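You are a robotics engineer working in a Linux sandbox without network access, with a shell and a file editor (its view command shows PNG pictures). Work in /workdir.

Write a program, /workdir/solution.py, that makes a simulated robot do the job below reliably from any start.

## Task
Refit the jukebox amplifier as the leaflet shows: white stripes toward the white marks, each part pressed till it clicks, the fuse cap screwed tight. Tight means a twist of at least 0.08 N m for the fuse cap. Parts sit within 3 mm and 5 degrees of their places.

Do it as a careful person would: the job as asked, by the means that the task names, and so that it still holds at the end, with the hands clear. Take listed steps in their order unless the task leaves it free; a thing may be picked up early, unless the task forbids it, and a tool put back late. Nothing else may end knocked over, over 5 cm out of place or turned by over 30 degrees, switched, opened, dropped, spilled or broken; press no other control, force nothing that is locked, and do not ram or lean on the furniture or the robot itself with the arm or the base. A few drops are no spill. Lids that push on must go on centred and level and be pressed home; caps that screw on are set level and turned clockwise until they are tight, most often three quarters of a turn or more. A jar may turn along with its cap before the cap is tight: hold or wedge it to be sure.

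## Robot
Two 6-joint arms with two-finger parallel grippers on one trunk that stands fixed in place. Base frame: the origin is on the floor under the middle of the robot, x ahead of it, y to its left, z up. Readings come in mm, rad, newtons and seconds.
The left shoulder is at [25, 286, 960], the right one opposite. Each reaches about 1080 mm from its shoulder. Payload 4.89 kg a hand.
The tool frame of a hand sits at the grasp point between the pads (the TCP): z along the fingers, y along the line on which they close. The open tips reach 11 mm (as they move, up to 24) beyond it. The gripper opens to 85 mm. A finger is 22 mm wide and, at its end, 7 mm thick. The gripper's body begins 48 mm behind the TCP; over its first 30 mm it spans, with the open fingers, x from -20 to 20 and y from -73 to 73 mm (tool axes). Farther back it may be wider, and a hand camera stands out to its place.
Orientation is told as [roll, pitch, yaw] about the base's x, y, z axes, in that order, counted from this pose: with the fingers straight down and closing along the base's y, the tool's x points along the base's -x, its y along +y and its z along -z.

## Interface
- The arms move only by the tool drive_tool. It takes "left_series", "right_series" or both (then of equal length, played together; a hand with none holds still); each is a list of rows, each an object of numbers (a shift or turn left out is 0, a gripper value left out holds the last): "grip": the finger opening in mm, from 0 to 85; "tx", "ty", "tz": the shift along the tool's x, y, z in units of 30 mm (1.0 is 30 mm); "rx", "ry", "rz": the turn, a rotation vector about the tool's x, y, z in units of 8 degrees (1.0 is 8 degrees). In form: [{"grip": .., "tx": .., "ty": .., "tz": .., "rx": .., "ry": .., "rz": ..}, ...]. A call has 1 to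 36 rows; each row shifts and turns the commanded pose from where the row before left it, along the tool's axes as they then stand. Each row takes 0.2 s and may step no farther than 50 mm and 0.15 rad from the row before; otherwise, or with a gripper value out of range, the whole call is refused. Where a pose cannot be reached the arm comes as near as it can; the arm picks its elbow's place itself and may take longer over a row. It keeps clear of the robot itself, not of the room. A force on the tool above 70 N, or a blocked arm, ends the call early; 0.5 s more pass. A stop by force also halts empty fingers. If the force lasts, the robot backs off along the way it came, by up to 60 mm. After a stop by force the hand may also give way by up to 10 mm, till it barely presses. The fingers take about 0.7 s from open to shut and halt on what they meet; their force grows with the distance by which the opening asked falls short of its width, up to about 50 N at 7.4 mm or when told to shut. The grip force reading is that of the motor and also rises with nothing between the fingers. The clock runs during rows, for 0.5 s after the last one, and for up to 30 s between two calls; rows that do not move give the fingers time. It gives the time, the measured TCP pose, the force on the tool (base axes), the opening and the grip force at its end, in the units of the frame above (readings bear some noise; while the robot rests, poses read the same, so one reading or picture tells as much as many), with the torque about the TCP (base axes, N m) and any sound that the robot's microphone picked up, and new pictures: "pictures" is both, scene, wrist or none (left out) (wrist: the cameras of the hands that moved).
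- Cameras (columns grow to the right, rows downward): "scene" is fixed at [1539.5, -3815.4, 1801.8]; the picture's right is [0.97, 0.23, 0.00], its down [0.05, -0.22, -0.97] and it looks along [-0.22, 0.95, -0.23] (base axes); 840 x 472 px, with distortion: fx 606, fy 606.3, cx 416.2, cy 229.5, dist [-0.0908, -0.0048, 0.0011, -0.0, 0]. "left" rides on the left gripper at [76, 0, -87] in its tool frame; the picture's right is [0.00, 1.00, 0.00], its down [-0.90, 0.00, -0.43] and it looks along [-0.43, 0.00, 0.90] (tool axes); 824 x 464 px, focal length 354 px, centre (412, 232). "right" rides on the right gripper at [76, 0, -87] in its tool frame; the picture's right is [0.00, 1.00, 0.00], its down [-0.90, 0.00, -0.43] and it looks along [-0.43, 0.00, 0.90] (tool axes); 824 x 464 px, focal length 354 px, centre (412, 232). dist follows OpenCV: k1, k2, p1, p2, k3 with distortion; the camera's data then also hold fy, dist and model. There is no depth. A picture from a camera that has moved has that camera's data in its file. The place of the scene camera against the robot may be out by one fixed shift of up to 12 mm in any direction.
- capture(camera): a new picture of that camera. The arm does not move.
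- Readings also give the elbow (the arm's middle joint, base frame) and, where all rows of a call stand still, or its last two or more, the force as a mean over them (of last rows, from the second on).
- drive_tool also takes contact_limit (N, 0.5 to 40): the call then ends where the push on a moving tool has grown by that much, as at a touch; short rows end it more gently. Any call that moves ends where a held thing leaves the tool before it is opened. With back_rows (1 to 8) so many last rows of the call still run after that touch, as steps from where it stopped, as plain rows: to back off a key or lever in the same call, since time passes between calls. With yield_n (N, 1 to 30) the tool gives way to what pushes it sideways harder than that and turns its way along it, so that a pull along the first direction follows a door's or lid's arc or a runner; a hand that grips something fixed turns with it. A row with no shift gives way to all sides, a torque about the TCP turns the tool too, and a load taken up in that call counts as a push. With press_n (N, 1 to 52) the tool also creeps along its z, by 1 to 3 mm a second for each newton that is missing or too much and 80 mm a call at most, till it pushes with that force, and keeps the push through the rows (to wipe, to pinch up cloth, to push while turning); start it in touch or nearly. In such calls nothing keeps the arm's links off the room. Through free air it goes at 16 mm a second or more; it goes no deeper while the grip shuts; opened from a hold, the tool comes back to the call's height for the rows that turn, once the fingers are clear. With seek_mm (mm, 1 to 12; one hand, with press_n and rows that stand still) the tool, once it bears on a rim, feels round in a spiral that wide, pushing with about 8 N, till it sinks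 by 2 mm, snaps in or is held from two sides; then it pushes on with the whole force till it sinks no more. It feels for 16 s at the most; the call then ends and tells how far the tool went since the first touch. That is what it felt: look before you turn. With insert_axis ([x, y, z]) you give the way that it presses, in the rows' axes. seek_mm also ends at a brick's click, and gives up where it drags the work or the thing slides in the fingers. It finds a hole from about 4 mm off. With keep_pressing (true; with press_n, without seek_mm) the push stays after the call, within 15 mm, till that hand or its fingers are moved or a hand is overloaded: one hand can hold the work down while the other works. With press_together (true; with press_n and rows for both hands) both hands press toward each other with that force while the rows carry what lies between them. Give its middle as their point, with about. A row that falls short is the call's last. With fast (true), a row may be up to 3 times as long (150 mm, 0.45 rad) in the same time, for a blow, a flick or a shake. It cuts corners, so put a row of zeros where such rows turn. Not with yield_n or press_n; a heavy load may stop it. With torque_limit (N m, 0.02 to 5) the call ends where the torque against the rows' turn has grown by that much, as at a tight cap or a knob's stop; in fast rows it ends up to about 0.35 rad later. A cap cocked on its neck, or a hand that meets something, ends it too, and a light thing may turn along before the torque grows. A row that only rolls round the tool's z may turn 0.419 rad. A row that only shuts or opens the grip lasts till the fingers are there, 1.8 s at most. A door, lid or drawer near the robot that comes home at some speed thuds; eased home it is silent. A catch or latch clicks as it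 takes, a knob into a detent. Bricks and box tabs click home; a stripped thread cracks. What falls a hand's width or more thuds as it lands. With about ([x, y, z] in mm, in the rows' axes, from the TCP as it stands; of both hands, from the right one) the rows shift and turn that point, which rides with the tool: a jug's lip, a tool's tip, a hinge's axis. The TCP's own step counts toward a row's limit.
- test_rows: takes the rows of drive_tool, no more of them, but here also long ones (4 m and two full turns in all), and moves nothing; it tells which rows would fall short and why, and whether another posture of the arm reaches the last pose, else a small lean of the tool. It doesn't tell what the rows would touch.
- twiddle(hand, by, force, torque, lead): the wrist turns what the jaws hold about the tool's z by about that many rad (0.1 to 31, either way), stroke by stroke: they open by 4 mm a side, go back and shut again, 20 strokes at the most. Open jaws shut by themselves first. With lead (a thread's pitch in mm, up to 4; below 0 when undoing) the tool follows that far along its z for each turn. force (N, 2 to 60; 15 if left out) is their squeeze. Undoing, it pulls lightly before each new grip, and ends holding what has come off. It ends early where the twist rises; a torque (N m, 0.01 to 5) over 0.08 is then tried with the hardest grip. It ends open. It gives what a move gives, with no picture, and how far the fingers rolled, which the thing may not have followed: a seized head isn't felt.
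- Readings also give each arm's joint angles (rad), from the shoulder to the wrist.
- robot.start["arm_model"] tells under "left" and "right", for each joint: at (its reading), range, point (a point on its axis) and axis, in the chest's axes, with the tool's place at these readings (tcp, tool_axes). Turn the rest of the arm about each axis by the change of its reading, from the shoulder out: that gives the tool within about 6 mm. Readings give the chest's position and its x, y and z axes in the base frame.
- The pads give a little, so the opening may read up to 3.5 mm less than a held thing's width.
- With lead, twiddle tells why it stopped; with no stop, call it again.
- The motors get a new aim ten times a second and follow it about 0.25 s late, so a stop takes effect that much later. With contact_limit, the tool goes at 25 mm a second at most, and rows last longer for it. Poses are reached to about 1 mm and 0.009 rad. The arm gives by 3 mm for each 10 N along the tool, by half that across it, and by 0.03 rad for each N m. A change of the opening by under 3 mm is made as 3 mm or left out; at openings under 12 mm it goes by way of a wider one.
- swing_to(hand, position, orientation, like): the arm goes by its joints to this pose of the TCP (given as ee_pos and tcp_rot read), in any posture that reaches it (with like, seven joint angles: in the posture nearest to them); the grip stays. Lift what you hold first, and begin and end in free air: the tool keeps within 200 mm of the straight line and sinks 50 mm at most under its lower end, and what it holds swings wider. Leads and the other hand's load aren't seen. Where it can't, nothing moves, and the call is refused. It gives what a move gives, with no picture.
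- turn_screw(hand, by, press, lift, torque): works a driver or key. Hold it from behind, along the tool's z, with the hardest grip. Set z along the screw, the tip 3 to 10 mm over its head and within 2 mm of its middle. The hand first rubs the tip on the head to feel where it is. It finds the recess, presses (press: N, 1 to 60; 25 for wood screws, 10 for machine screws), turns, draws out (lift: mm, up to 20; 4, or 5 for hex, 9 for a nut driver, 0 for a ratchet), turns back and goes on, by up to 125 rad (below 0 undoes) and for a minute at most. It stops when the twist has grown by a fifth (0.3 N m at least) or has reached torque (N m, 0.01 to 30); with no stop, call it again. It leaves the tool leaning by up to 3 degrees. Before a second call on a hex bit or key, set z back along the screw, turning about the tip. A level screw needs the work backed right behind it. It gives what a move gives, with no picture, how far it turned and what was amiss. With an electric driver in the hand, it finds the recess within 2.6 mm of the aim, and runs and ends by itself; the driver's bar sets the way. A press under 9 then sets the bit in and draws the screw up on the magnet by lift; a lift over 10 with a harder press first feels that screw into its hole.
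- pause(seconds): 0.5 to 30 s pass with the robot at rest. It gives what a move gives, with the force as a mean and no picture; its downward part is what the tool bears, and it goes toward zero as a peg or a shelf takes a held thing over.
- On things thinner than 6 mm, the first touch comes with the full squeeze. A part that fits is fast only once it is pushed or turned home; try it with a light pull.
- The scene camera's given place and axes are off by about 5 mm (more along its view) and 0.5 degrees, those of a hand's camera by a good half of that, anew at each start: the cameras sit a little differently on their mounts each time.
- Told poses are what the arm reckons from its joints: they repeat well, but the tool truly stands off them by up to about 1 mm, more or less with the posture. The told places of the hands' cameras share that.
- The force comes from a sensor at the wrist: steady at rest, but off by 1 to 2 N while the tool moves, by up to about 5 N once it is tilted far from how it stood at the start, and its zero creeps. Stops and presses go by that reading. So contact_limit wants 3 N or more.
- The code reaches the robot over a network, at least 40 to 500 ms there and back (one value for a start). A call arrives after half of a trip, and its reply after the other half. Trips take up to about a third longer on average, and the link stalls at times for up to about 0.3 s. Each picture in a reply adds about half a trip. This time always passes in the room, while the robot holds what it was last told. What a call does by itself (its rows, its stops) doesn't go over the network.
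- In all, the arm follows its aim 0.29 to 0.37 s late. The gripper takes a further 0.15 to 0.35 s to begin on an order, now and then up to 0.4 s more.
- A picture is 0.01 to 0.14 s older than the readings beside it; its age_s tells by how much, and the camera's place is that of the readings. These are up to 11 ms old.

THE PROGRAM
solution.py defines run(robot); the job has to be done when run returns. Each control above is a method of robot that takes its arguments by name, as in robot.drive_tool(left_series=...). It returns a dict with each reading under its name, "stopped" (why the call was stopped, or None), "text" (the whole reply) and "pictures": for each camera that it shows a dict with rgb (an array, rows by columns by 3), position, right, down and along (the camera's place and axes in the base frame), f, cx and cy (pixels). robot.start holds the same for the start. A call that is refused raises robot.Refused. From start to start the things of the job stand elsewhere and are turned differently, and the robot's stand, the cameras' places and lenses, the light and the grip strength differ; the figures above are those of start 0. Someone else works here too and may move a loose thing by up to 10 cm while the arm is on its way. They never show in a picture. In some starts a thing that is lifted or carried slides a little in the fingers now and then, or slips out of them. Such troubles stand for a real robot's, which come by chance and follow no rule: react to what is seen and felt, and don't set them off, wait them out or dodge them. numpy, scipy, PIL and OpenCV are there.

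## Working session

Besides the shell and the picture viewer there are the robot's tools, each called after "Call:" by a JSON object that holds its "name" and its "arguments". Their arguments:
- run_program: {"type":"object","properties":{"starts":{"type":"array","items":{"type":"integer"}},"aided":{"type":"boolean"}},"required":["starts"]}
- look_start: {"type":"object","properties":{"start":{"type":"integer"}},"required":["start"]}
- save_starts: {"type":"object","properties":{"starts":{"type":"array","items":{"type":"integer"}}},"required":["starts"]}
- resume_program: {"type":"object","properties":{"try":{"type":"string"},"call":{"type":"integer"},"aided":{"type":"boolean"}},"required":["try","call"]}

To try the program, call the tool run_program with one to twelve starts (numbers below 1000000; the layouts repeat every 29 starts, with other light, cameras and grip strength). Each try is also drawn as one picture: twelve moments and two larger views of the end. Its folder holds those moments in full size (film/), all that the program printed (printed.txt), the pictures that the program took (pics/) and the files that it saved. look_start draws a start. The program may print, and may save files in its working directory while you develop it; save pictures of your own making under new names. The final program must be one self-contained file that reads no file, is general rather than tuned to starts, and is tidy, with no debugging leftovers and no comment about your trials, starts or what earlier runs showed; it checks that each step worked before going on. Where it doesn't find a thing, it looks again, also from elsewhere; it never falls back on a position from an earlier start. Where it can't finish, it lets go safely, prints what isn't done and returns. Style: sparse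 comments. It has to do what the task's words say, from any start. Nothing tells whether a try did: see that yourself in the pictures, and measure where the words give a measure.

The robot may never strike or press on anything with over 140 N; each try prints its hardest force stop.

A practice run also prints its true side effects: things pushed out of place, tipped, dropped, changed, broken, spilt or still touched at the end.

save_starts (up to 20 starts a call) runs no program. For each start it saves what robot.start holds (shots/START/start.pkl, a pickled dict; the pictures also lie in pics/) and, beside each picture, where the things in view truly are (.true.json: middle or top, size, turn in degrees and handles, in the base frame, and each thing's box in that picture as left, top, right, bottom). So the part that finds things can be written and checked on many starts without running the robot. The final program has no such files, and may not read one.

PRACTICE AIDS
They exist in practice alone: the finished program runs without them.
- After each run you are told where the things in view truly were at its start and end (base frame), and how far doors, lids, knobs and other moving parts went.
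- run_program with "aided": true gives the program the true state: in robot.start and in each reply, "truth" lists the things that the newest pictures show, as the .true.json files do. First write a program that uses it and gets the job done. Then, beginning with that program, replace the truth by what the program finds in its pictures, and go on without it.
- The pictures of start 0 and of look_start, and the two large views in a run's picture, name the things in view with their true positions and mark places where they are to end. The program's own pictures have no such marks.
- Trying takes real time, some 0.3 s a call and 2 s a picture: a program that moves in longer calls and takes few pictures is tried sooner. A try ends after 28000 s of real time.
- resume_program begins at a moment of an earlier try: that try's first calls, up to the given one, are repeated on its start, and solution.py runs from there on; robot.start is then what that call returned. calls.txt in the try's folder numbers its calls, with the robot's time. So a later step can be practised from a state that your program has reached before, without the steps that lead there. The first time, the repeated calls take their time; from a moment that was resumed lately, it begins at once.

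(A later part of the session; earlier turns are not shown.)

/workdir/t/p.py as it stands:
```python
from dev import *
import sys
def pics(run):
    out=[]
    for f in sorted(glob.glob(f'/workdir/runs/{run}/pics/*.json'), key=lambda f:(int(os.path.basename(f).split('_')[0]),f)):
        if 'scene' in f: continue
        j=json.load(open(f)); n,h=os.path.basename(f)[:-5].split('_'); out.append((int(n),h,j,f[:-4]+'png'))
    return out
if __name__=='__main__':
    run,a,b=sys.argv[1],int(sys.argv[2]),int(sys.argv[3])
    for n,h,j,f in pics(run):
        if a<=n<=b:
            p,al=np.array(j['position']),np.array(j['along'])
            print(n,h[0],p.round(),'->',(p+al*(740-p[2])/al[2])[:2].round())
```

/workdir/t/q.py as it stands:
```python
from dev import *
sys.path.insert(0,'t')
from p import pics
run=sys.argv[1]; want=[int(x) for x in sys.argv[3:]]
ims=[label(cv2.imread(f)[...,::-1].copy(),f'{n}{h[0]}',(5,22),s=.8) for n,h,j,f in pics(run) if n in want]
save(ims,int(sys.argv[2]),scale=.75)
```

```bash
cd /workdir && ./py t/p.py 052_start409 820 980; sed -n 860,945p runs/052_start409/calls.txt | tr '\n' ';'
```

```text
821 r [ 665. -130.  936.] -> [771. 112.]
823 r [ 665. -130.  936.] -> [771. 112.]
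824 l [694.  24. 986.] -> [768. -86.]
826 r [ 665. -130.  936.] -> [771. 112.]
829 l [ 820.   92. 1052.] -> [720. 205.]
842 r [681.  94. 952.] -> [806. 118.]
844 r [714.  61. 952.] -> [777. 128.]
846 r [ 834. -280.  900.] -> [ 928. -312.]
851 r [ 986. -280.  914.] -> [ 885. -295.]
854 r [ 854. -285.  898.] -> [ 960. -277.]
864 l [ 666.  187. 1008.] -> [668. 231.]
866 l [ 754.  188. 1008.] -> [740. 230.]
868 l [ 440.  221. 1127.] -> [386. 167.]
870 l [ 600.  393. 1127.] -> [545. 347.]
872 l [ 678.   90. 1070.] -> [ 728. -129.]
874 l [ 935.   96. 1128.] -> [876.  68.]
878 r [ 604.   60. 1129.] -> [581.   3.]
880 r [ 987. -129. 1103.] -> [1059. -108.]
882 r [ 946. -239. 1130.] -> [ 904. -286.]
885 l [619. 162. 986.] -> [719. 354.]
887 l [709. 319. 987.] -> [589. 146.]
890 r [1037.  -98.  960.] -> [1118.  -65.]
892 r [1020.  -34.  960.] -> [1119.  -67.]
896 l [ 667.  187. 1007.] -> [669. 232.]
898 l [ 753.  188. 1008.] -> [739. 230.]
900 l [ 557.  330. 1121.] -> [546. 348.]
903 r [ 362.   93. 1102.] -> [406. 151.]
905 r [ 536.  -59. 1102.] -> [557.  14.]
907 r [ 518.  -86. 1031.] -> [ 720. -135.]
909 r [ 866.  -30. 1102.] -> [888.  42.]
911 r [ 987. -129. 1102.] -> [1058. -108.]
913 r [ 882. -362. 1102.] -> [ 901. -288.]
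916 l [618. 163. 986.] -> [719. 354.]
918 l [710. 319. 987.] -> [589. 146.]
924 r [1036.  -98.  959.] -> [1117.  -65.]
926 r [1019.  -34.  959.] -> [1118.  -66.]
929 l [ 666.  188. 1008.] -> [667. 232.]
935 l [ 753.  188. 1008.] -> [740. 231.]
937 l [ 507.  339. 1102.] -> [382. 164.]
939 l [ 632.  462. 1121.] -> [544. 346.]
941 l [ 681.  187. 1101.] -> [557.  14.]
943 l [ 782.  117. 1070.] -> [ 726. -134.]
945 l [ 939.  236. 1102.] -> [888.  46.]
951 r [ 967.  -57. 1102.] -> [1058. -105.]
953 r [ 953. -161. 1121.] -> [ 903. -286.]
962 l [619. 163. 987.] -> [718. 352.]
964 l [710. 319. 988.] -> [590. 144.]
970 r [1038.  -99.  959.] -> [1117.  -67.]
972 r [1020.  -37.  958.] -> [1119.  -68.]
975 l [ 666.  188. 1008.] -> [668. 231.]
977 l [ 754.  189. 1007.] -> [739. 230.]
980 l [ 440.  223. 1127.] -> [386. 168.]
860 2042.3 s drive_tool;861 2048.1 s drive_tool;862 2048.2 s capture;863 2049.7 s drive_tool;864 2049.8 s capture;865 2056.5 s drive_tool;866 2060.2 s drive_tool;867 2060.2 s capture;868 2062.0 s drive_tool;869 2063.1 s drive_tool;870 2064.2 s drive_tool;871 2065.3 s drive_tool;872 2065.4 s capture;873 2075.5 s drive_tool;874 2075.5 s capture;875 2077.5 s drive_tool;876 2077.6 s capture;877 2080.0 s drive_tool;878 2080.0 s capture;879 2081.8 s drive_tool;880 2081.9 s capture;881 2083.8 s drive_tool;882 2083.9 s capture;883 2088.7 s drive_tool;884 2089.8 s drive_tool;885 2090.9 s drive_tool;886 2092.1 s drive_tool;887 2097.2 s drive_tool;888 2097.2 s capture;889 2099.2 s drive_tool;890 2099.3 s capture;891 2105.8 s drive_tool;892 2106.9 s drive_tool;893 2108.1 s drive_tool;894 2109.2 s drive_tool;895 2112.5 s drive_tool;896 2113.6 s drive_tool;897 2114.8 s drive_tool;898 2115.9 s drive_tool;899 2115.9 s capture;900 2122.6 s drive_tool;901 2122.6 s capture;902 2149.1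 s drive_tool;903 2150.2 s drive_tool;904 2151.3 s drive_tool;905 2152.5 s drive_tool;906 2158.3 s drive_tool;907 2158.4 s capture;908 2160.0 s drive_tool;909 2160.1 s capture;910 2166.8 s drive_tool;911 2170.4 s drive_tool;912 2170.5 s capture;913 2172.3 s drive_tool;914 2172.3 s capture;915 2182.5 s drive_tool;916 2182.6 s capture;917 2184.7 s drive_tool;918 2184.8 s capture;919 2188.0 s drive_tool;920 2188.0 s capture;921 2190.2 s drive_tool;922 2191.3 s drive_tool;923 2192.5 s drive_tool;924 2193.6 s drive_tool;925 2193.7 s capture;926 2199.1 s drive_tool;927 2203.4 s drive_tool;928 2203.5 s capture;929 2206.7 s drive_tool;930 2206.8 s capture;931 2208.6 s drive_tool;932 2208.7 s capture;933 2215.2 s drive_tool;934 2216.3 s drive_tool;935 2217.4 s drive_tool;936 2220.7 s drive_tool;937 2221.9 s drive_tool;938 2223.0 s drive_tool;939 2224.1 s drive_tool;940 2224.2 s capture;941 2230.8 s drive_tool;942 2230.8 s capture;943 2258.5 s drive_tool;944 2264.3 s drive_tool;945 2264.3 s capture;
```

```bash
cd /workdir && ./py t/q.py 052_start409 2 846 851 854 880 890 892; sed -n 825,862p runs/052_start409/calls.txt | tr '\n' ';'
```

```text
825 1933.4 s drive_tool;826 1933.4 s capture;827 1942.7 s drive_tool;828 1948.6 s drive_tool;829 1948.7 s capture;830 1950.3 s drive_tool;831 1950.3 s capture;832 1957.1 s drive_tool;833 1960.8 s drive_tool;834 1960.9 s capture;835 1962.6 s drive_tool;836 1962.7 s capture;837 1973.1 s drive_tool;838 1973.2 s capture;839 1978.0 s drive_tool;840 1982.7 s drive_tool;841 1982.8 s capture;842 1984.9 s drive_tool;843 1985.0 s capture;844 1987.2 s drive_tool;845 1987.2 s capture;846 1989.8 s drive_tool;847 1989.9 s capture;848 1991.8 s drive_tool;849 1991.9 s capture;850 1994.4 s drive_tool;851 1994.5 s capture;852 2001.2 s drive_tool;853 2004.5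 s drive_tool;854 2004.6 s capture;855 2011.2 s drive_tool;856 2011.3 s capture;857 2039.0 s drive_tool;858 2040.1 s drive_tool;859 2041.2 s drive_tool;860 2042.3 s drive_tool;861 2048.1 s drive_tool;862 2048.2 s capture;
```

View /workdir/view/m.png

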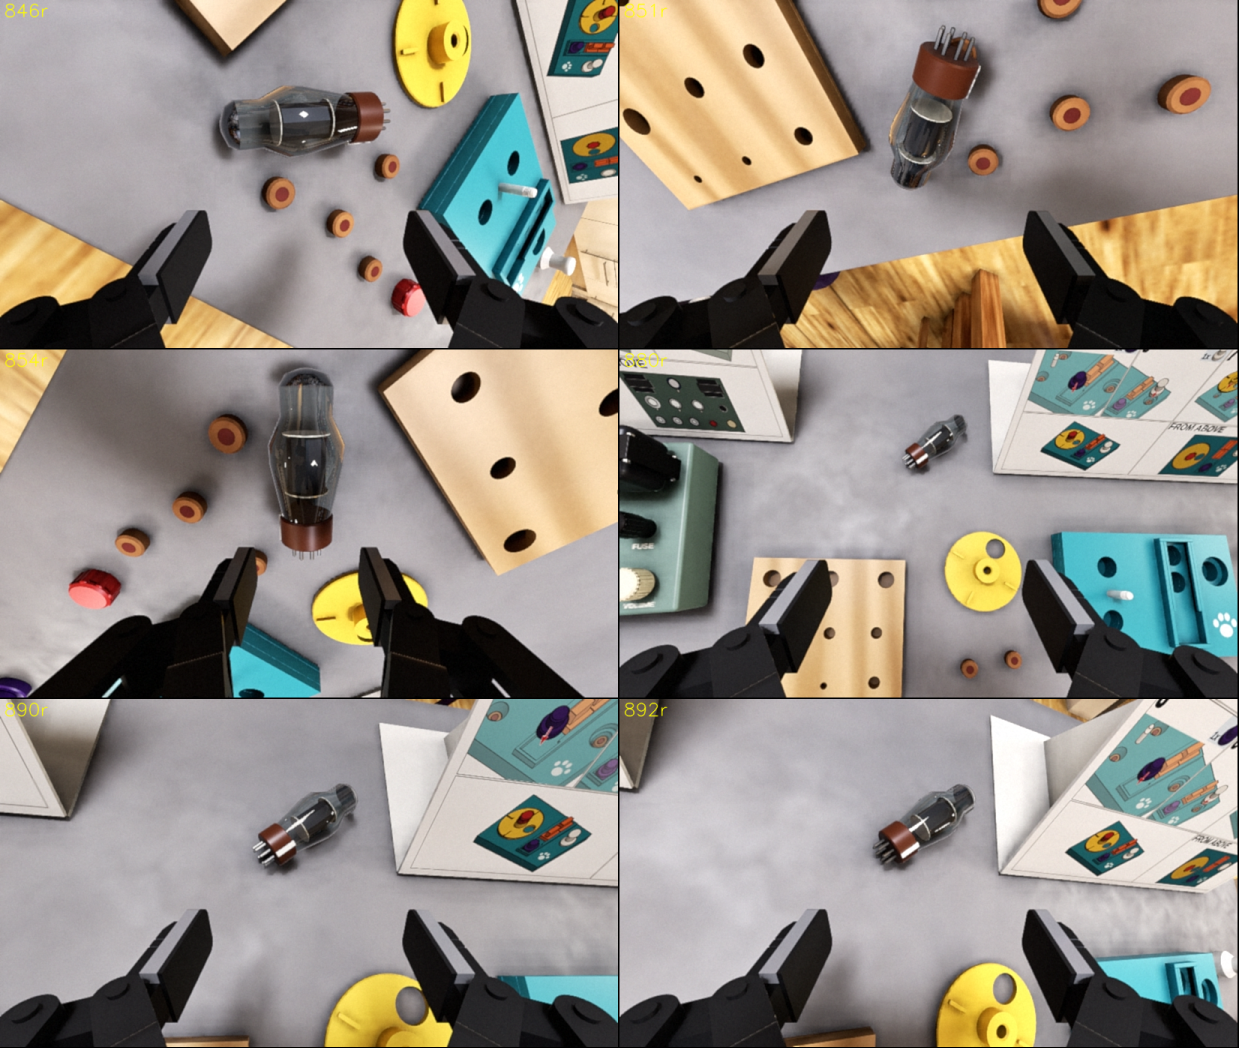

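```bash
cd /workdir && head -3 runs/052_start409/calls.txt; sed -n 775,830p runs/052_start409/calls.txt | tr '\n' ';'; echo; ls runs/052_start409/film; cat runs/052_start409/pics/854_right.json; sed -n 190,420p src/g_job.py
```

```text
1 3.8 s drive_tool
2 8.5 s drive_tool
3 8.6 s capture
775 1819.2 s drive_tool;776 1820.5 s drive_tool;777 1821.6 s drive_tool;778 1823.4 s drive_tool;779 1825.5 s drive_tool;780 1830.2 s drive_tool;781 1835.3 s drive_tool;782 1835.4 s capture;783 1837.3 s drive_tool;784 1837.4 s capture;785 1841.3 s drive_tool;786 1841.3 s capture;787 1844.7 s drive_tool;788 1845.8 s drive_tool;789 1847.0 s drive_tool;790 1848.1 s drive_tool;791 1848.2 s capture;792 1851.4 s drive_tool;793 1856.7 s drive_tool;794 1856.8 s capture;795 1860.0 s drive_tool;796 1862.2 s drive_tool;797 1865.4 s drive_tool;798 1866.9 s drive_tool;799 1869.6 s drive_tool;800 1874.6 s drive_tool;801 1876.2 s drive_tool;802 1879.8 s drive_tool;803 1879.8 s capture;804 1881.6 s drive_tool;805 1881.7 s capture;806 1892.1 s drive_tool;807 1892.1 s capture;808 1894.3 s drive_tool;809 1894.4 s capture;810 1897.2 s drive_tool;811 1897.2 s capture;812 1899.4 s drive_tool;813 1899.5 s capture;814 1904.9 s drive_tool;815 1907.0 s drive_tool;816 1911.3 s drive_tool;817 1911.4 s capture;818 1914.6 s drive_tool;819 1914.7 s capture;820 1916.6 s drive_tool;821 1916.6 s capture;822 1923.3 s drive_tool;823 1926.6 s drive_tool;824 1926.7 s capture;825 1933.4 s drive_tool;826 1933.4 s capture;827 1942.7 s drive_tool;828 1948.6 s drive_tool;829 1948.7 s capture;830 1950.3 s drive_tool;
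00_0s.png
01_62s.png
02_181s.png
03_287s.png
04_458s.png
05_747s.png
06_1158s.png
07_1436s.png
08_1769s.png
09_2182s.png
10_2986s.png
11_3314s.png
{"position": [853.7, -285.0, 897.7], "right": [-0.0687, 0.9976, 0.0015], "down": [0.8258, 0.056, 0.5612], "along": [0.5598, 0.0398, -0.8277], "f": 353.5, "cx": 412.0, "cy": 232.0, "age_s": 0.123}    def drag(self, arm, pose, pull):
        self.ready(arm, 0)
        self.go(arm, shift(z=LIFT) @ pose)
        if not self.straight(arm, shift(z=-5) @ pose, 2, contact_limit=3):
            self.straight(arm, shift(z=-1.5) @ arm.aim)
        for leg in pull:
            self.straight(arm, frame(leg) @ arm.aim, 3)
        self.straight(arm, shift(z=LIFT) @ arm.aim, 4)

    def twist(self, arm, until, **options):
        """Turns a cap stroke by stroke, and tells whether it came to the stop that was wanted."""
        for _ in range(5):
            reply = self.take(self.robot.twiddle(hand=arm.name, force=20, **options))
            arm.aim = arm.measured
            if until in str(reply['stopped']):
                return True
        return False

    def lift(self, arm, part, seat):
        """Lifts what the hand has taken. A part that sits badly in its seat is pulled or screwed off."""
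        height, pull = LIFT, 12
        if self.scene.in_seat(part):
            height = max(LIFT, seat.mouth - seat.z + 15)
            if seat.kind is FUSE_CAP:
                self.twist(arm, 'come off', by=-12, torque=0.6, lead=-1.5)
                self.grip(arm, 0)
            else:
                pull = 38
        above = self.plan_carry(arm, height, (0, 8, 16)) if part.lies else shift(z=height) @ arm.aim
        if not any(self.straight(arm, above, 4, contact_limit=pull) for _ in range(2)):
            self.release(arm, 10)
            self.straight(arm, arm.aim @ shift(z=-BACK_OFF))
            raise Failed('it does not come free')
        self.straight(arm, self.plan_carry(arm, 10, np.arange(0, 181, 30)), 15)

    def pick(self, seat, seatable):
        """Picks up a part for a seat, and gives the arm that holds it."""
        scene, drags = self.scene, 0
        for doubt in (0.7, 0.6, 0.5, 0.4, 0.3):
            if not scene.found(seat.kind):
                raise Failed('none is in sight')
            part = max(scene.found(seat.kind),
                       key=lambda part: (scene.in_seat(part), min(self.gaps(part.balls(), [part], floor=40), 15)))
            scene.doubted.append(part)
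            rating = self.locate(part)
            plan = self.plan_pick(part, seatable)
            on_table = part.centre[2] < scene.table + part.kind.girth + 8
            if part.lies and on_table and (not plan or plan[0] > 10 + 3 * drags) and (pull := self.plan_drag(part)):
                self.drag(*pull)
                scene.doubted.pop()
                self.take_stock(0)
                drags += 1
                continue
            if not plan:
                raise Failed('it cannot be reached')
            _, arm, grasp, play = plan
            tool = part.pose @ grasp.pose
            self.ready(arm, grasp.width + play)
            self.go(arm, tool @ shift(z=-BACK_OFF))
            if scene.still_there(self.picture(arm), part) > doubt * rating:
                self.approach(arm, tool, grazes=1)
                self.hold(arm, part, grasp.width)
                scene.remove(part)
                self.lift(arm, part, seat)
                return arm
        raise Failed('it cannot be picked up')

    def hand_over(self, giver, wanted):
        """Passes the load to the other hand by one of the wanted grasps; tells whether there was a way to."""
        taker = self.other(giver)
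        for _ in range(3):
            plan = len(wanted) and self.plan_hand_over(giver, wanted)
            if not plan:
                return False
            meeting, grasp = plan
            self.go(giver, meeting)
            self.ready(taker, grasp.width + PLAY)
            self.go(taker, giver.measured @ giver.load.pose @ grasp.pose @ shift(z=-BACK_OFF))
            if 0 < fit_held(giver, [self.picture(giver), self.picture(taker)]) < LIKELY:
                raise Failed('it does not show as it should between the hands')
            part = Part(giver.load.kind, giver.measured @ giver.load.pose, 0, giver.load.stripe_seen)
            tool = part.pose @ grasp.pose
            if self.room_between(giver, grasp[None])[0] > 1 and taker.reaches(tool[None, None])[1][0]:
                self.straight(taker, tool @ shift(z=-BACK_OFF / 2))
                self.approach(taker, tool, 1.5)
                self.hold(taker, part, grasp.width)
                self.release(giver, 10)
                self.straight(giver, giver.aim @ shift(z=-BACK_OFF))
                return True
        return False

    def put_down(self, arm):
        pose, load = self.plan_put_down(arm), arm.load
        if pose is None:
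            raise Failed('there is no room to put it down')
        self.go(arm, shift(z=LIFT) @ pose)
        spare = lowest_tip(pose, np.array(arm.held_width)) - self.scene.table
        self.straight(arm, shift(z=-np.clip(spare - 1, 2, 30)) @ pose, 3, contact_limit=3)
        self.release(arm, 12)
        self.scene.parts.append(Part(load.kind, arm.measured @ load.pose))
        self.scene.bare &= ~self.scene.covered(self.scene.parts[-1].solids(), 2)
        self.straight(arm, arm.aim @ shift(z=-BACK_OFF), 10)

    def fetch(self, seat):
        """Gets a part into a hand that can fit it; gives that arm and its pose with the part at home."""
        kind = seat.kind
        seatable = {arm: self.seatable(arm, seat) for arm in self.arms}
        arm = next((arm for arm in self.arms if arm.load), None) or self.pick(seat, seatable)
        for _ in range(8):
            other = self.other(arm)
            if self.seating(arm, seat) is not None:
                self.inspect(arm)
                if (pose := self.seating(arm, seat)) is not None:
                    return arm, pose
            wanted = self.seatable(other, seat, False) if arm.load.stripe_seen else seatable[other]
            by_foot = grasps(kind, 'foot', (45, 60, 75, 90))
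            by_foot = by_foot[(by_foot.cost < by_foot.cost.min() + 1.5) & (not kind.flat)].rolled(circle(8))
            endwise = abs(arm.load.pose[2, 2]) > 0.9
            if self.hand_over(arm, wanted) or (endwise or len(seatable[arm])) and self.hand_over(arm, by_foot):
                arm = other
            else:
                self.put_down(arm)
                arm = self.pick(seat, seatable)
        raise Failed('no hand gets a fitting hold of it')

    # Fitting

    def push(self, arm, deepest, zero, hardest=HARDEST_PUSH):
        """Pushes down, harder step by step, till something clicks or the tool is too deep; then eases off."""
        clicks = self.clicks
        while self.clicks == clicks and (force := arm.force - zero)[2] < hardest - 3 and arm.measured[2, 3] > deepest:
            if not self.straight(arm, shift(z=-np.clip(0.3 * (hardest - force[2]), 1.5, 5)) @ arm.aim, 2):
                break
        for _ in range(3):
            if (force := arm.force - zero)[2] > 9 or norm(force[:2]) > 6:
                self.straight(arm, shift(*0.12 * force[:2], 0.27 * max(force[2] - 4, 0)) @ arm.aim, 4)

    def lower(self, arm, seat, home):
        """Lets the load down into its seat; gives the force reading in free air, and whether it had to feel round."""
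        top = seat.mouth - seat.z + 15
        self.go(arm, next(pose for pose in shift(z=np.array([100, top + 15, top])) @ home
                          if arm.reaches(pose[None, None])[1][0]))
        view = self.picture(arm)
        arm.slid = not arm.slid and has_slid(arm, view)
        if arm.slid:
            raise Failed('it has slid in the fingers')
        home[:2, 3] += socket_offset(view, self.scene.chassis)
        if not self.straight(arm, shift(z=top - 5) @ home, contact_limit=10):
            self.give_up(arm, seat, 'something stands in its place')
        self.drive(arm, [{}])
        zero, lag = arm.force, (arm.aim - arm.measured)[:3, 3]
        self.straight(arm, shift(*lag[:2], -1) @ home, 3, contact_limit=3.5)
        touch = arm.measured[2, 3]
        if touch > home[2, 3] + 3.5 and seat.kind not in (BULB, FUSE, FUSE_CAP):
            self.push(arm, touch - 2.5, zero, 20)
        on_rim = seat.kind is FUSE_CAP or arm.measured[2, 3] > max(home[2, 3] + 3.5, touch - 2.5)
        if on_rim and self.drive(arm, [{}] * 5, press_n=10, seek_mm=4, insert_axis=list(-home[2, :3])):
            arm.aim = frame((zero - arm.force) * [0.15, 0.15, 0.3]) @ arm.measured
        return zero, on_rim

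    def give_up(self, arm, seat, why):
        self.straight(arm, shift(z=seat.mouth - seat.z + 12) @ arm.aim, 5)
        raise Failed(why)

    def withdraw(self, arm, seat):
        self.straight(arm, shift(z=seat.kind.length - seat.kind.split + 25) @ arm.aim, 10)

    def insert(self, arm, seat, home):
        """Fits the load, lets go of it, and checks that it is home."""
        kind, clicks, part = seat.kind, self.clicks, self.scene.seated(seat)
        zero, felt_round = self.lower(arm, seat, home)
        entered = arm.measured[2, 3] - home[2, 3] < seat.mouth - seat.z - 2
        if kind not in (FUSE, FUSE_CAP) and self.clicks <= clicks and entered:
            self.push(arm, home[2, 3] - 4, zero)
        height = arm.measured[2, 3] - home[2, 3]
        if self.clicks <= clicks and height > (8 if kind is FUSE_CAP else 3.5 if kind is FUSE else -2):
            self.give_up(arm, seat, 'it does not go in')
        if kind is FUSE_CAP:
            self.screw(arm, seat)
        else:
            self.release(arm, 8)
        self.withdraw(arm, seat)
        self.scene.parts.append(part)
        if felt_round:
            self.follow_chassis()
            slide = self.scene.seated(seat).pose @ inv(part.pose)
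            part.pose, home = slide @ part.pose, slide @ home
        if kind in (FUSE, FUSE_CAP):
            if self.height_of(part) > 2.5:
                raise Failed('it stands too high')
        elif self.clicks <= clicks:
            self.press_on_top(arm, part, home)
        if kind.keyed:
            self.line_up(arm, seat, part, home)
        self.scene.parts.remove(part)

    def press_on_top(self, arm, part, home):
        """Presses a part home with the shut fingertips."""
        clicks, top = self.clicks, apply(part.pose, [0, 0, part.kind.length + self.height_of(part)])
        pose = frame(top, home[:3, :3]) @ shift(z=-tip(0))
        self.ready(arm, 0)
        self.go(arm, shift(z=18) @ pose)
        zero = arm.force
        self.straight(arm, shift(z=-3) @ pose, 3, contact_limit=4)
        self.push(arm, pose[2, 3] - 12, zero)
        self.straight(arm, shift(z=30) @ pose)
        if self.clicks <= clicks:
            raise Failed('it does not click home')

    def line_up(self, arm, seat, part, home):
        """Sets a seated part right if it leans or its stripe is off the mark, and presses it home again."""
        clicks = self.clicks
        for slack in np.radians((2.7, 2.7, 3.6)):
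            lean, error = self.misfit(part)
            if max(angle_of(lean), abs(error)) < slack:
                return
            askew = part.pose @ lean @ inv(part.pose) @ home
            self.ready(arm, arm.held_width + 8)
            self.go(arm, askew @ shift(z=-BACK_OFF))
            zero = arm.force
            self.approach(arm, askew)
            self.hold(arm, part, arm.held_width)
            self.straight(arm, part.pose @ turn(z=-error) @ inv(part.pose @ lean) @ arm.aim)
            self.straight(arm, shift(z=3) @ arm.aim, 2)
            if self.clicks < clicks:
                self.push(arm, home[2, 3] - 4, zero)
            self.release(arm, 8)
            self.withdraw(arm, seat)
            if self.clicks < clicks:
                self.press_on_top(arm, part, home)
        raise Failed('it leans, or its stripe is off the mark')
```

```bash
cd /workdir && sed -n 1,62p src/e_motion.py; sed -n 100,260p src/e_motion.py
```

```text
# ---------------------------------------------------------------- moving

MARGIN = 12
TRUNK = [Solid(shift(-40, 0, 750), (170, 250, 750)), Solid(shift(0, 0, 900), (150, 510, 120))]


class Arm:
    def __init__(self, name, start):
        self.name = name
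        side = 1 if name == 'left' else -1
        self.chain = Chain(side, np.add(start['chest position'], start['arm_model'][name]['point'][0]))
        self.mount, self.cast = np.zeros(6), colour_cast(start['pictures'][name]['rgb'])
        self.load, self.held_width, self.slid = None, 0, False
        self.read(start)
        self.aim = self.measured
        self.rest = self.chain.joints(shift(400, side * 560, USUAL_TABLE + 380) @ DOWN)

    def read(self, reply):
        def value(key):
            return np.asarray(reply[f'{self.name}_{key}'], float)

        self.measured = frame(value('ee_pos'), Rotation.from_euler('xyz', value('tcp_rot')).as_matrix()) @ DOWN
        self.q = np.delete(value('joint angles'), 2)
        self.opening, self.force = float(value('width')), value('force')

    def balls(self, q, opening=None, loaded=True):
        tool, links = self.chain.forward(q)
        own = hand_balls(min(round(self.opening if opening is None else opening), 85))
        if self.load and loaded:
            own = np.vstack([own, self.load.balls()])
        return np.concatenate([placed(tool, own), links], -2)

    def roll_left(self, q):
        """How far the wrist can still roll about the tool's z."""
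        return JOINTS_HIGH[5] + self.chain.side * q[..., 5]

    def reaches(self, paths):
        """Joint angles along paths (n, k, 4, 4), and which paths the arm can follow."""
        q = self.chain.joints(paths)
        return q, np.isfinite(q).all((1, 2)) & (np.abs(np.diff(q, axis=1)) < 0.7).all((1, 2))


class Mover:
    """Plans and makes moves that keep clear of the scene."""

    def __init__(self, robot):
        self.robot, self.scene = robot, Scene()
        self.arms = [Arm(name, robot.start) for name in ('left', 'right')]
        self.random = np.random.default_rng(0)
        self.clicks = 0     # less those that were heard to pop out again

    def other(self, arm):
        return self.arms[arm is self.arms[0]]

    def gaps(self, balls, ignore=(), squeeze=0, floor=0):
        """How far spheres are from all but the arms; loose things shrink by squeeze, and the table sinks by floor."""
        but_upper_arm = balls - [0, 0, 0, 1000] * (balls[..., 3:] == LINK_RADII[-1])
        return np.min([gap_to_solids(balls, self.scene.furniture()), gap_to_solids(but_upper_arm, TRUNK),
                       (balls[..., 2] - balls[..., 3]).min(-1) - self.scene.table + floor,
                       self.scene.loose_gaps(balls, ignore) + squeeze], axis=0)

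    def room(self, arm, balls, *options, **more):
            mix = self.random.random((14, 1))
            extra = start * mix + goal * (1 - mix) + spread * self.random.normal(size=(14, 6))
            extra[:, 1] -= self.random.uniform(0.1, 0.6, 14)
            nodes += list(np.clip(extra, JOINTS_LOW, JOINTS_HIGH))
            nodes = [q for q, gap in zip(nodes, self.gaps_on_way(arm, np.array(nodes))) if gap > MARGIN]
            path = shortest_path([start, goal] + nodes, clear)
            if path:
                return path
        return None

    def take(self, reply):
        for arm in self.arms:
            arm.read(reply)
        heard = str(reply.get('heard'))
        self.clicks += heard.count('snap') + heard.count('click') - heard.count('pop')
        return reply

    def drive(self, arm, rows, **options):
        """Plays rows, and tells whether they ran to their end."""
        for k in range(0, len(rows), 36):
            try:
                reply = self.robot.drive_tool(**{arm.name + '_series': rows[k:k + 36]}, **options)
            except self.robot.Refused as refusal:
                arm.aim = arm.measured
                raise Failed(refusal) from refusal
            stopped = self.take(reply)['stopped']
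            if stopped:
                arm.aim = arm.measured
                break
        for holder in self.arms:
            if holder.load and holder.opening < max(holder.held_width - 5, 2):
                holder.load = None
                raise Failed('the part slipped out')
        return not stopped

    def follow(self, arm, poses, **options):
        steps = inv(np.concatenate([arm.aim[None], poses[:-1]])) @ poses
        turns = Rotation.from_matrix(steps[:, :3, :3]).as_rotvec() / (8 * DEG)
        rows = [dict(zip(('tx', 'ty', 'tz', 'rx', 'ry', 'rz'), map(float, [*step[:3, 3] / 30, *rv])))
                for step, rv in zip(steps, turns)]
        arm.aim = poses[-1]
        return self.drive(arm, rows, **options)

    def straight(self, arm, pose, step=20, **options):
        return self.follow(arm, np.concatenate([between(arm.aim, pose, step), [pose]]), **options)

    def go(self, arm, pose):
        """Moves through free air, making room first if the other arm is in the way and holds nothing."""
        goal, other = arm.chain.joints(pose), self.other(arm)
        for aside in ([], [other], [arm, other]):
            for parker in aside:
                if parker is arm or not parker.load:
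                    self.park(parker)
            if self.move(arm, goal):
                return
        raise Failed(f'no clear way for the {arm.name} arm')

    def move(self, arm, goal):
        """Moves to joint angles; tells whether there was a way."""
        way, pose = self.route(arm, goal), arm.chain.forward(goal)[0]
        if not way:
            return False
        legs = [self.sweep(arm, a, b) for a, b in zip([arm.q] + way, way)]
        self.settle(arm)
        done = self.follow(arm, arm.chain.forward(np.vstack([np.vstack([leg, leg[-1]]) for leg in legs]))[0])
        if self.settle(arm) or not done:
            if norm(arm.measured[:3, 3] - pose[:3, 3]) > 15:
                raise Failed(f'the {arm.name} arm was held up')
            self.straight(arm, pose)
        return True

    def settle(self, arm):
        """In free air the hand is where it was sent: mends the reckoning of that, and tells whether it had to."""
        for _ in range(2):
            if norm(arm.measured[:3, 3] - arm.aim[:3, 3]) < 1.8 and angle_of(inv(arm.aim) @ arm.measured) < 0.02:
                return False
            self.drive(arm, [{}] * 2)
        arm.aim = arm.measured
        return True

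    def park(self, arm):
        return norm(arm.q - arm.rest) < 0.1 or self.move(arm, arm.rest)

    def grip(self, arm, opening):
        self.drive(arm, [{'grip': float(np.clip(opening, 0, 85))}])

    def ready(self, arm, opening):
        """Sets the opening of an empty hand, parking it first if its fingers would touch anything."""
        if abs(min(opening, 85) - arm.opening) > 1.5:
            if min(self.gaps_on_way(arm, arm.q, width) for width in np.linspace(arm.opening, opening, 6)) < 3:
                self.go(arm, arm.chain.forward(arm.rest)[0])
            self.grip(arm, opening)

    def picture(self, arm):
        return self.view(arm, self.robot.capture(camera=arm.name)['pictures'][arm.name])

    def view(self, arm, picture):
        return View(picture, arm, self.arms)


def shortest_path(nodes, clear):
    """The way from the first node to the second, testing only those legs that a shortest way uses."""
    nodes = np.array(nodes)
    cost = norm((nodes[:, None] - nodes) * [3, 3, 2, 1, 1, 0.5], axis=-1) + 0.5
    cost[0, 1] = cost[1, 0] = np.inf
    tested = set()
    while True:
        before = dijkstra(cost, indices=0, return_predecessors=True)[1]
        path = [1]
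        while path[0] > 0:
            path.insert(0, before[path[0]])
        if path[0] < 0:
            return None
        for a, b in zip(path, path[1:]):
            if (a, b) not in tested and not clear(nodes[a], nodes[b]):
                cost[a, b] = cost[b, a] = np.inf
                break
            tested.add((a, b))
        else:
            return list(nodes[path[1:]])
```

```bash
cd /workdir && grep -l "slipped" runs/0[3-5]*/printed.txt | tr '\n' ' '; cat src/x_dev.py | head -80; grep -n "^LIFT\|^BACK_OFF\|^PLAY" src/*.py; grep -n "def plan_showing" -A32 src/f_plans.py
```

```text
runs/046_start206/printed.txt runs/052_start403/printed.txt runs/052_start407/printed.txt runs/052_start408/printed.txt runs/052_start409/printed.txt 

# ---- dev only
import pickle, time, traceback
np.set_printoptions(suppress=True, precision=1, linewidth=200)
_out = open('trace.txt', 'w'); _print = print
def print(*a): _print(*a, file=_out, flush=True)
SEEN = set()
def short(t):
    t = str(t); key = ''.join(c for c in t if c.isalpha()).replace('left', '').replace('right', '')
    if key in SEEN: return t[t.find(':') + 1:][:45] if ':' in t else t[:45]
    SEEN.add(key); return t
class Spy:
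    def __init__(s, robot): s.r, s.start, s.Refused, s.n, s.truth, s.last = robot, robot.start, robot.Refused, 0, robot.start.get('truth'), {}
    def __getattr__(s, name):
        def call(**k):
            r = getattr(s.r, name)(**k); s.n += 1
            if name == 'capture': s.truth = r.get('truth')
            else: s.last = r
            opts = {a: b for a, b in k.items() if 'series' not in a and a != 'insert_axis'}
            if name != 'capture' and (r['stopped'] or r.get('heard') or name != 'drive_tool' or 'press_n' in k):
                h = 'left' if 'left_series' in k or k.get('hand') == 'left' else 'right'
                print('   #%d' % s.n, h[0], opts, 'z', r[h + '_ee_pos'][2], 'F', r[h + '_force'], 'w', r[h + '_width'], r.get('heard') or '', r.get('the %s tool went since the first touch' % h, ''), short(r['stopped']))
            return r
        return call
LOG, STACK = [], []
def true_of(f, part, pose):
    c = apply(pose, [0, 0, part.kind.length / 2]); T = [t for t in f.robot.truth or [] if part.kind.name in t['name']]
    if not T: return 'no truth'
    t = min(T, key=lambda t: norm(t['centre'] - c))
    return 'err %s tilt %.0f/%s yaw %.0f/%s' % (c - t['centre'], np.arccos(pose[2, 2]) / DEG, t['tilt'], np.arctan2(pose[1, 0], pose[0, 0]) / DEG, t['yaw'])
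def spy_on(name):
    old = getattr(Fitter, name)
    def new(self, *a, **k):
        STACK.append(name); t0, n0 = time.process_time(), self.robot.n
        try: r = old(self, *a, **k)
        finally: STACK.pop()
        note = ''
        if name == 'locate': note = '%.2f ' % r + true_of(self, a[0], a[0].pose)
        if name == 'plan_pick' and r: note = 'c %.1f %s p%.0f s%.0f w%.0f play %d' % (r[0], r[1].name, np.arccos(-r[2].pose[2, 2]) / DEG, apply(r[2].pose, [0, 0, tip(r[2].width)])[2], r[2].width, r[3])
        if name in ('hold', 'inspect'): note = '%s w %.1f foot %s axis %s' % (a[0].name, a[0].opening, a[0].load.pose[:3, 3], a[0].load.pose[:3, 2] / DEG)
        if name in ('push', 'lower'): note = 'z %.1f F %s' % (a[0].measured[2, 3] - (a[2][2, 3] if name == 'lower' else a[1] + 4), a[0].force)
        if name == 'misfit': note = 'lean %.1f yaw %.1f ' % (angle_of(r[0]) / DEG, r[1] / DEG) + true_of(self, a[0], self.scene.chassis @ shift(*apply(inv(self.scene.chassis), a[0].pose[:3, 3])))
        if name == 'follow_chassis': C = self.scene.chassis; note = '%s %.1f true %s' % (C[:3, 3], np.arctan2(C[1, 0], C[0, 0]) / DEG, [(t['centre'], t['yaw']) for t in self.robot.truth or [] if 'chassis' in t['name']])
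        if name == 'plan_carry': note = str(r[:3, 3] - a[0].aim[:3, 3])
        if name == 'drag': note = 'tilt %.0f pull %s at %s' % (np.arccos(-a[1][2, 2]) / DEG, a[2][:, :2].round().tolist(), a[1][:3, 3])
        if name == 'height_of': note = '%.1f' % r
        if name == 'fit': note = '===== ' + a[0].kind.name; pickle.dump(LOG, open('log.pkl', 'wb'))
        if name in ('find_chassis', 'take_stock'): note = 'table %.1f, %d parts %s' % (self.scene.table, len(self.scene.parts), [(p.kind.name, true_start(self, p)) for p in self.scene.parts if true_start(self, p) > 4])
        if name != 'lift': print(' ' * len(STACK) + name, '#%d-%d' % (n0 + 1, self.robot.n), '%.0fs' % (time.process_time() - t0), note)
        return r
    setattr(Fitter, name, new)
def true_start(f, p):
    return round(min([norm(t['centre'] - p.centre) for l in LOG[-20:] for t in l['truth'] or [] if p.kind.name in t['name']] or [0]))
for _n in 'follow_chassis plan_carry lift find_chassis height_of take_stock locate plan_pick drag hold hand_over inspect put_down lower push press_on_top screw misfit line_up fit'.split(): spy_on(_n)
_view = Mover.view
def view(self, arm, picture):
    v = _view(self, arm, picture); d = {k: x for k, x in v.__dict__.items() if k != 'rgb'}
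    LOG.append(dict(n=self.robot.n, view=d, tag=tuple(STACK), truth=self.robot.truth, seat=len(self.scene.fitted), chassis=self.scene.chassis,
                    loads={a.name: (a.load.kind.name, a.load.pose.copy(), a.held_width) for a in self.arms if a.load}, parts=[(p.kind.name, p.pose.copy(), p.sunk) for p in self.scene.parts]))
    return v
Mover.view = view
_fit_held = fit_held
def fit_held(arm, views):
    before = arm.load.centre; r = _fit_held(arm, views)
    print('    fit_held %.2f moved %s' % (r, arm.load.centre - before), true_of(FITTER[0], arm.load, arm.measured @ arm.load.pose)); return r
_socket_offset = socket_offset
def socket_offset(view, chassis):
    r = _socket_offset(view, chassis); a = [a for a in FITTER[0].arms if a.load][0]
    print('    sockets', np.array(r), true_of(FITTER[0], a.load, a.measured @ a.load.pose)); return r
_settle = Mover.settle
def settle(self, arm):
    d = arm.measured[:3, 3] - arm.aim[:3, 3]; a = angle_of(inv(arm.aim) @ arm.measured); r = _settle(self, arm)
    if r and norm(d) > 7: print('   #%d ASTRAY' % self.robot.n, arm.name, d, '%.3f' % a, 'q', arm.q.round(2).tolist(), self.other(arm).q.round(2).tolist())
    return r
Mover.settle = settle
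_still = Scene.still_there
def still(self, view, part):
    r = _still(self, view, part); print('    still %.2f' % r, true_of(FITTER[0], part, part.pose)); return r
Scene.still_there = still
src/f_plans.py:3:BACK_OFF = 55   # from where a hand comes straight at a part
src/f_plans.py:4:LIFT = 35
src/f_plans.py:7:PLAY = 16       # by how much the fingers open beyond a part's width
311:    def plan_showing(self, holder):
312-        """Poses for the holder and for the other hand, whose camera sees the load as the holder rolls it."""
313-        viewer = self.other(holder)
314-        poses, cost = self.spots(4000, 120, 330)
315-        q = holder.chain.joints(poses)
316-        q[:, 5] = 0 * q[:, 5] + holder.q[5]
317-        spun = np.repeat(q[:, None], 10, 1)
318-        spun[..., 5] = circle(10)
319-        cost = np.where(poses[:, 2, 2] < 0.1, cost + 3 * self.travel(holder, q), np.inf)
320-        azimuth, rise, roll = combos(circle(12), (5 * DEG, 20 * DEG), circle(12))
321-        awkward = []
322-        for i in itertools.islice(cheapest(cost, lambda i: (self.room(holder, holder.balls(spun[i])) > 15).all(1)), 30):
323-            tool, swept = holder.chain.forward(q[i])[0], holder.balls(spun[i]).reshape(-1, 4)
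324-            ray = -vector(np.cos(azimuth) * np.cos(rise), np.sin(azimuth) * np.cos(rise), np.sin(rise)) @ tool[:3, :3].T
325-            target = apply(tool @ holder.load.pose, [0, 0, 0.4 * holder.load.kind.length])
326-            views = aimed(target, ray, 155, roll)
327-            qv = viewer.chain.joints(views)
328-
329-            def clear(k):
330-                balls = viewer.balls(qv[k], 85)
331-                return np.minimum(self.gaps(balls), gap_to_balls(balls, swept)) > 14
332-
333-            costs = np.where(ray[:, 2] < -0.5, ray[:, 2] + self.travel(viewer, qv), np.inf)
334-            for k in itertools.islice(cheapest(costs, clear), 1):
335-                if strain(qv[k]) < 1.5:
336-                    return tool, views[k]
337-                awkward.append((cost[i] + costs[k], tool, views[k]))
338-        if not awkward:
339-            raise Failed('no place to look the part over')
340-        return min(awkward, key=lambda option: option[0])[1:]
341-
342-    def plan_put_down(self, arm):
343-        """The tool pose that rests the load on bare table, in both arms' reach if it can be."""
```

```bash
cd /workdir && sed -n 420,560p src/g_job.py; cat dev.py | head -70
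```

```text
        raise Failed('it leans, or its stripe is off the mark')

    def screw(self, arm, seat):
        """Starts the cap on its thread without letting go, tries it with a pull, and twists it tight."""
        rolls = np.linspace(0, min(arm.roll_left(arm.q), FIRST_TURN), 13)[1:]
        self.follow(arm, arm.aim @ turn(z=rolls), press_n=5, torque_limit=0.2)
        started = arm.measured
        self.straight(arm, shift(z=9) @ arm.aim, 2, contact_limit=10)
        if arm.measured[2, 3] > started[2, 3] + 2:
            self.give_up(arm, seat, 'it does not catch the thread')
        self.release(arm, 8)
        self.settle(arm)
        self.straight(arm, started)
        if not self.twist(arm, 'twist', by=12, torque=0.2, lead=1.5):
            self.withdraw(arm, seat)
            raise Failed('it does not get tight')

    def start_afresh(self, attempt):
        """Gets the arms apart after a failure, and looks the table over again if no part is in hand."""
        holder = next((arm for arm in self.arms if arm.load), None)
        for arm in (*self.arms, *self.arms):
            if arm is not holder:
                self.park(arm)
        self.follow_chassis()
        if not holder:
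            self.scene.astray |= attempt > 2
            self.take_stock(0.3 * (attempt % 3 - 1))
        elif attempt % 3 == 0:
            self.put_down(holder)

    def fit(self, seat):
        self.scene.astray = False
        for attempt in range(ATTEMPTS):
            try:
                if attempt:
                    self.start_afresh(attempt)
                arm, home = self.fetch(seat)
                self.insert(arm, seat, home)
                self.scene.fitted.append(seat)
                return
            except Failed as trouble:
                print(f'{seat.kind.name}: {trouble}')
        raise Failed(f'the {seat.kind.name} could not be fitted')

    def work(self, views):
        self.survey(views)
        for seat in JOB:
            self.fit(seat)

    def clear_away(self):
        """Puts down what the hands still hold, and takes them away from the work."""
        for arm in self.arms:
            for step in (self.put_down, self.park) if arm.load else (self.park,):
                try:
                    step(arm)
                except Failed as trouble:
                    print(f'{arm.name} arm: {trouble}')


def run(robot):
    fitter = Fitter(robot)
    try:
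        fitter.work([fitter.view(arm, robot.start['pictures'][arm.name]) for arm in fitter.arms])
    except Failed as trouble:
        print(f'Stopped: {trouble}.')
    fitter.clear_away()
    left = [seat.kind.name for seat in JOB if seat not in fitter.scene.fitted]
    if fitter.clicks < sum(seat.kind not in (FUSE, FUSE_CAP) for seat in fitter.scene.fitted):
        print('A pop was heard: a fitted part may have come loose.')
    print('Not fitted: ' + ', '.join(left) if left else 'All parts are fitted.')
import pickle, glob, json, time, sys, os
for _f in sorted(glob.glob('/workdir/src/[a-w]*_*.py')) + ['/workdir/src/x_a_state.py']: exec(compile(open(_f).read(), _f, 'exec'))
np.set_printoptions(suppress=True, precision=2, linewidth=170)
def mkview(d):
    v = View.__new__(View); v.__dict__.update(d); return v
def data(s, cal=False):
    log = pickle.load(open(f'/workdir/data/{s}.pkl', 'rb')); T = {}
    for _, _, tr in log:
        for t in tr: T[(t['name'], tuple(t['centre']))] = t
    V = [(t, mkview(v)) for t, v, _ in log]; cast = {v.hand: colour_cast(v.rgb) for _, v in V[:2]}
    for _, v in V: v.cast = cast[v.hand]
    if cal:
        m, C = pickle.load(open('/workdir/data/cal.pkl', 'rb'))[s]
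        for _, v in V: v.mount[:] = m[v.hand]
        return V, list(T.values()), C
    return V, list(T.values())
def save(ims, cols, f='m', scale=1):
    ims = [np.clip(i, 0, 255).astype(np.uint8) for i in ims]; ims = [np.dstack([i] * 3) if i.ndim == 2 else i for i in ims]
    h, w = max(i.shape[0] for i in ims), max(i.shape[1] for i in ims)
    ims = [cv2.copyMakeBorder(i, 0, h - i.shape[0] + 2, 0, w - i.shape[1] + 2, 0) for i in ims]
    ims += [ims[0] * 0] * (-len(ims) % cols)
    im = np.vstack([np.hstack(ims[k:k + cols]) for k in range(0, len(ims), cols)])
    cv2.imwrite(f'/workdir/view/{f}.png', cv2.resize(im, None, fx=scale, fy=scale, interpolation=cv2.INTER_AREA if scale < 1 else cv2.INTER_CUBIC)[..., ::-1])
def label(im, t, p=(3, 12), c=(255, 255, 0), s=.4):
    im = np.ascontiguousarray(im); cv2.putText(im, str(t), p, 0, s, c, 1, cv2.LINE_AA); return im
def truth(T, name): return [t for t in T if name in t['name']]
def true_chassis(T):
    ch = truth(T, 'chassis')[0]; C = shift(*ch['centre'][:2], 730) @ turn(z=ch['yaw'] * DEG)
    return C, (C if abs(ch['yaw']) < 110 else C @ turn(z=np.pi))
NAME = {k.name: k for k in KINDS}; NAME['cartridge fuse'] = FUSE
def draw(v, kind, pose, half=60, zoom=2, col=(0, 255, 0)):
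    c = v.project(apply(pose, [0, 0, kind.length / 2])); M = np.array([[zoom, 0, zoom * (half - c[0])], [0, zoom, zoom * (half - c[1])]])
    im = cv2.warpAffine(v.rgb, M, (int(2 * half * zoom),) * 2, flags=cv2.INTER_CUBIC)
    if col:
        for p in v.project(apply(pose, outline(kind, apply(inv(pose), v.camera[:3, 3]))[0])): cv2.circle(im, np.int32(M @ [*p, 1] + .5), 0, col, -1)
    return im
def best_views(V, p, n=3):
    ok = [v for v in V if v.read(v.clear, p + np.array([[30, 0, 0], [-30, 0, 0], [0, 30, 0], [0, -30, 0], [0, 0, 0]])).min() > .99]
    return sorted(ok, key=lambda v: norm(v.camera[:3, 3] - p))[:n]
def scene(s):
    S = pickle.load(open(f'/workdir/data/sc/{s}.pkl', 'rb'))
    for p in S.parts: p.kind = NAME[p.kind.name]
    S.grid = Grid(S.grid.pose, 640, 400, 2); S.doubted = []; S.bumps = []; S.astray = False
    return S
def runlog(r):
    d = glob.glob(f'/workdir/runs/{r}')[0]; L = pickle.load(open(d + '/log.pkl', 'rb'))
    F = [f for f in sorted(glob.glob(d + '/pics/*.png'), key=lambda f: (int(os.path.basename(f).split('_')[0]), f)) if 'scene' not in f]
    for l, f in zip(L, F): l['file'] = f
    return d, L
def lview(l):
    v = mkview(l['view']); assert v.hand in l['file']; v.rgb = cv2.imread(l['file'])[..., ::-1].copy(); return v
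def locates(r):
    """(views, kind, survey pose, sunk, truth) for each close look"""
    d, L = runlog(r); out = []
    for a, b in zip(L, L[1:]):
        if a['tag'][-1:] == b['tag'][-1:] == ('locate',) and b['n'] - a['n'] <= 3 and not (out and out[-1][5] is a):
            V = [lview(a), lview(b)]
            k, p, sunk = min(a['parts'], key=lambda p: sum(norm(v.project(apply(p[1], [0, 0, NAME[p[0]].length / 2])) - [412, 170]) for v in V))
            T = truth(a['truth'] + b['truth'], k); c = apply(p, [0, 0, NAME[k].length / 2])
            out.append((V, NAME[k], p, sunk, min(T, key=lambda t: norm(t['centre'] - c)) if T else None, b))
    for o in out:
        for v in o[0]: v.set_bare(v.plain == np.bincount(v.plain.ravel())[1:].argmax() + 1)
    return out
```

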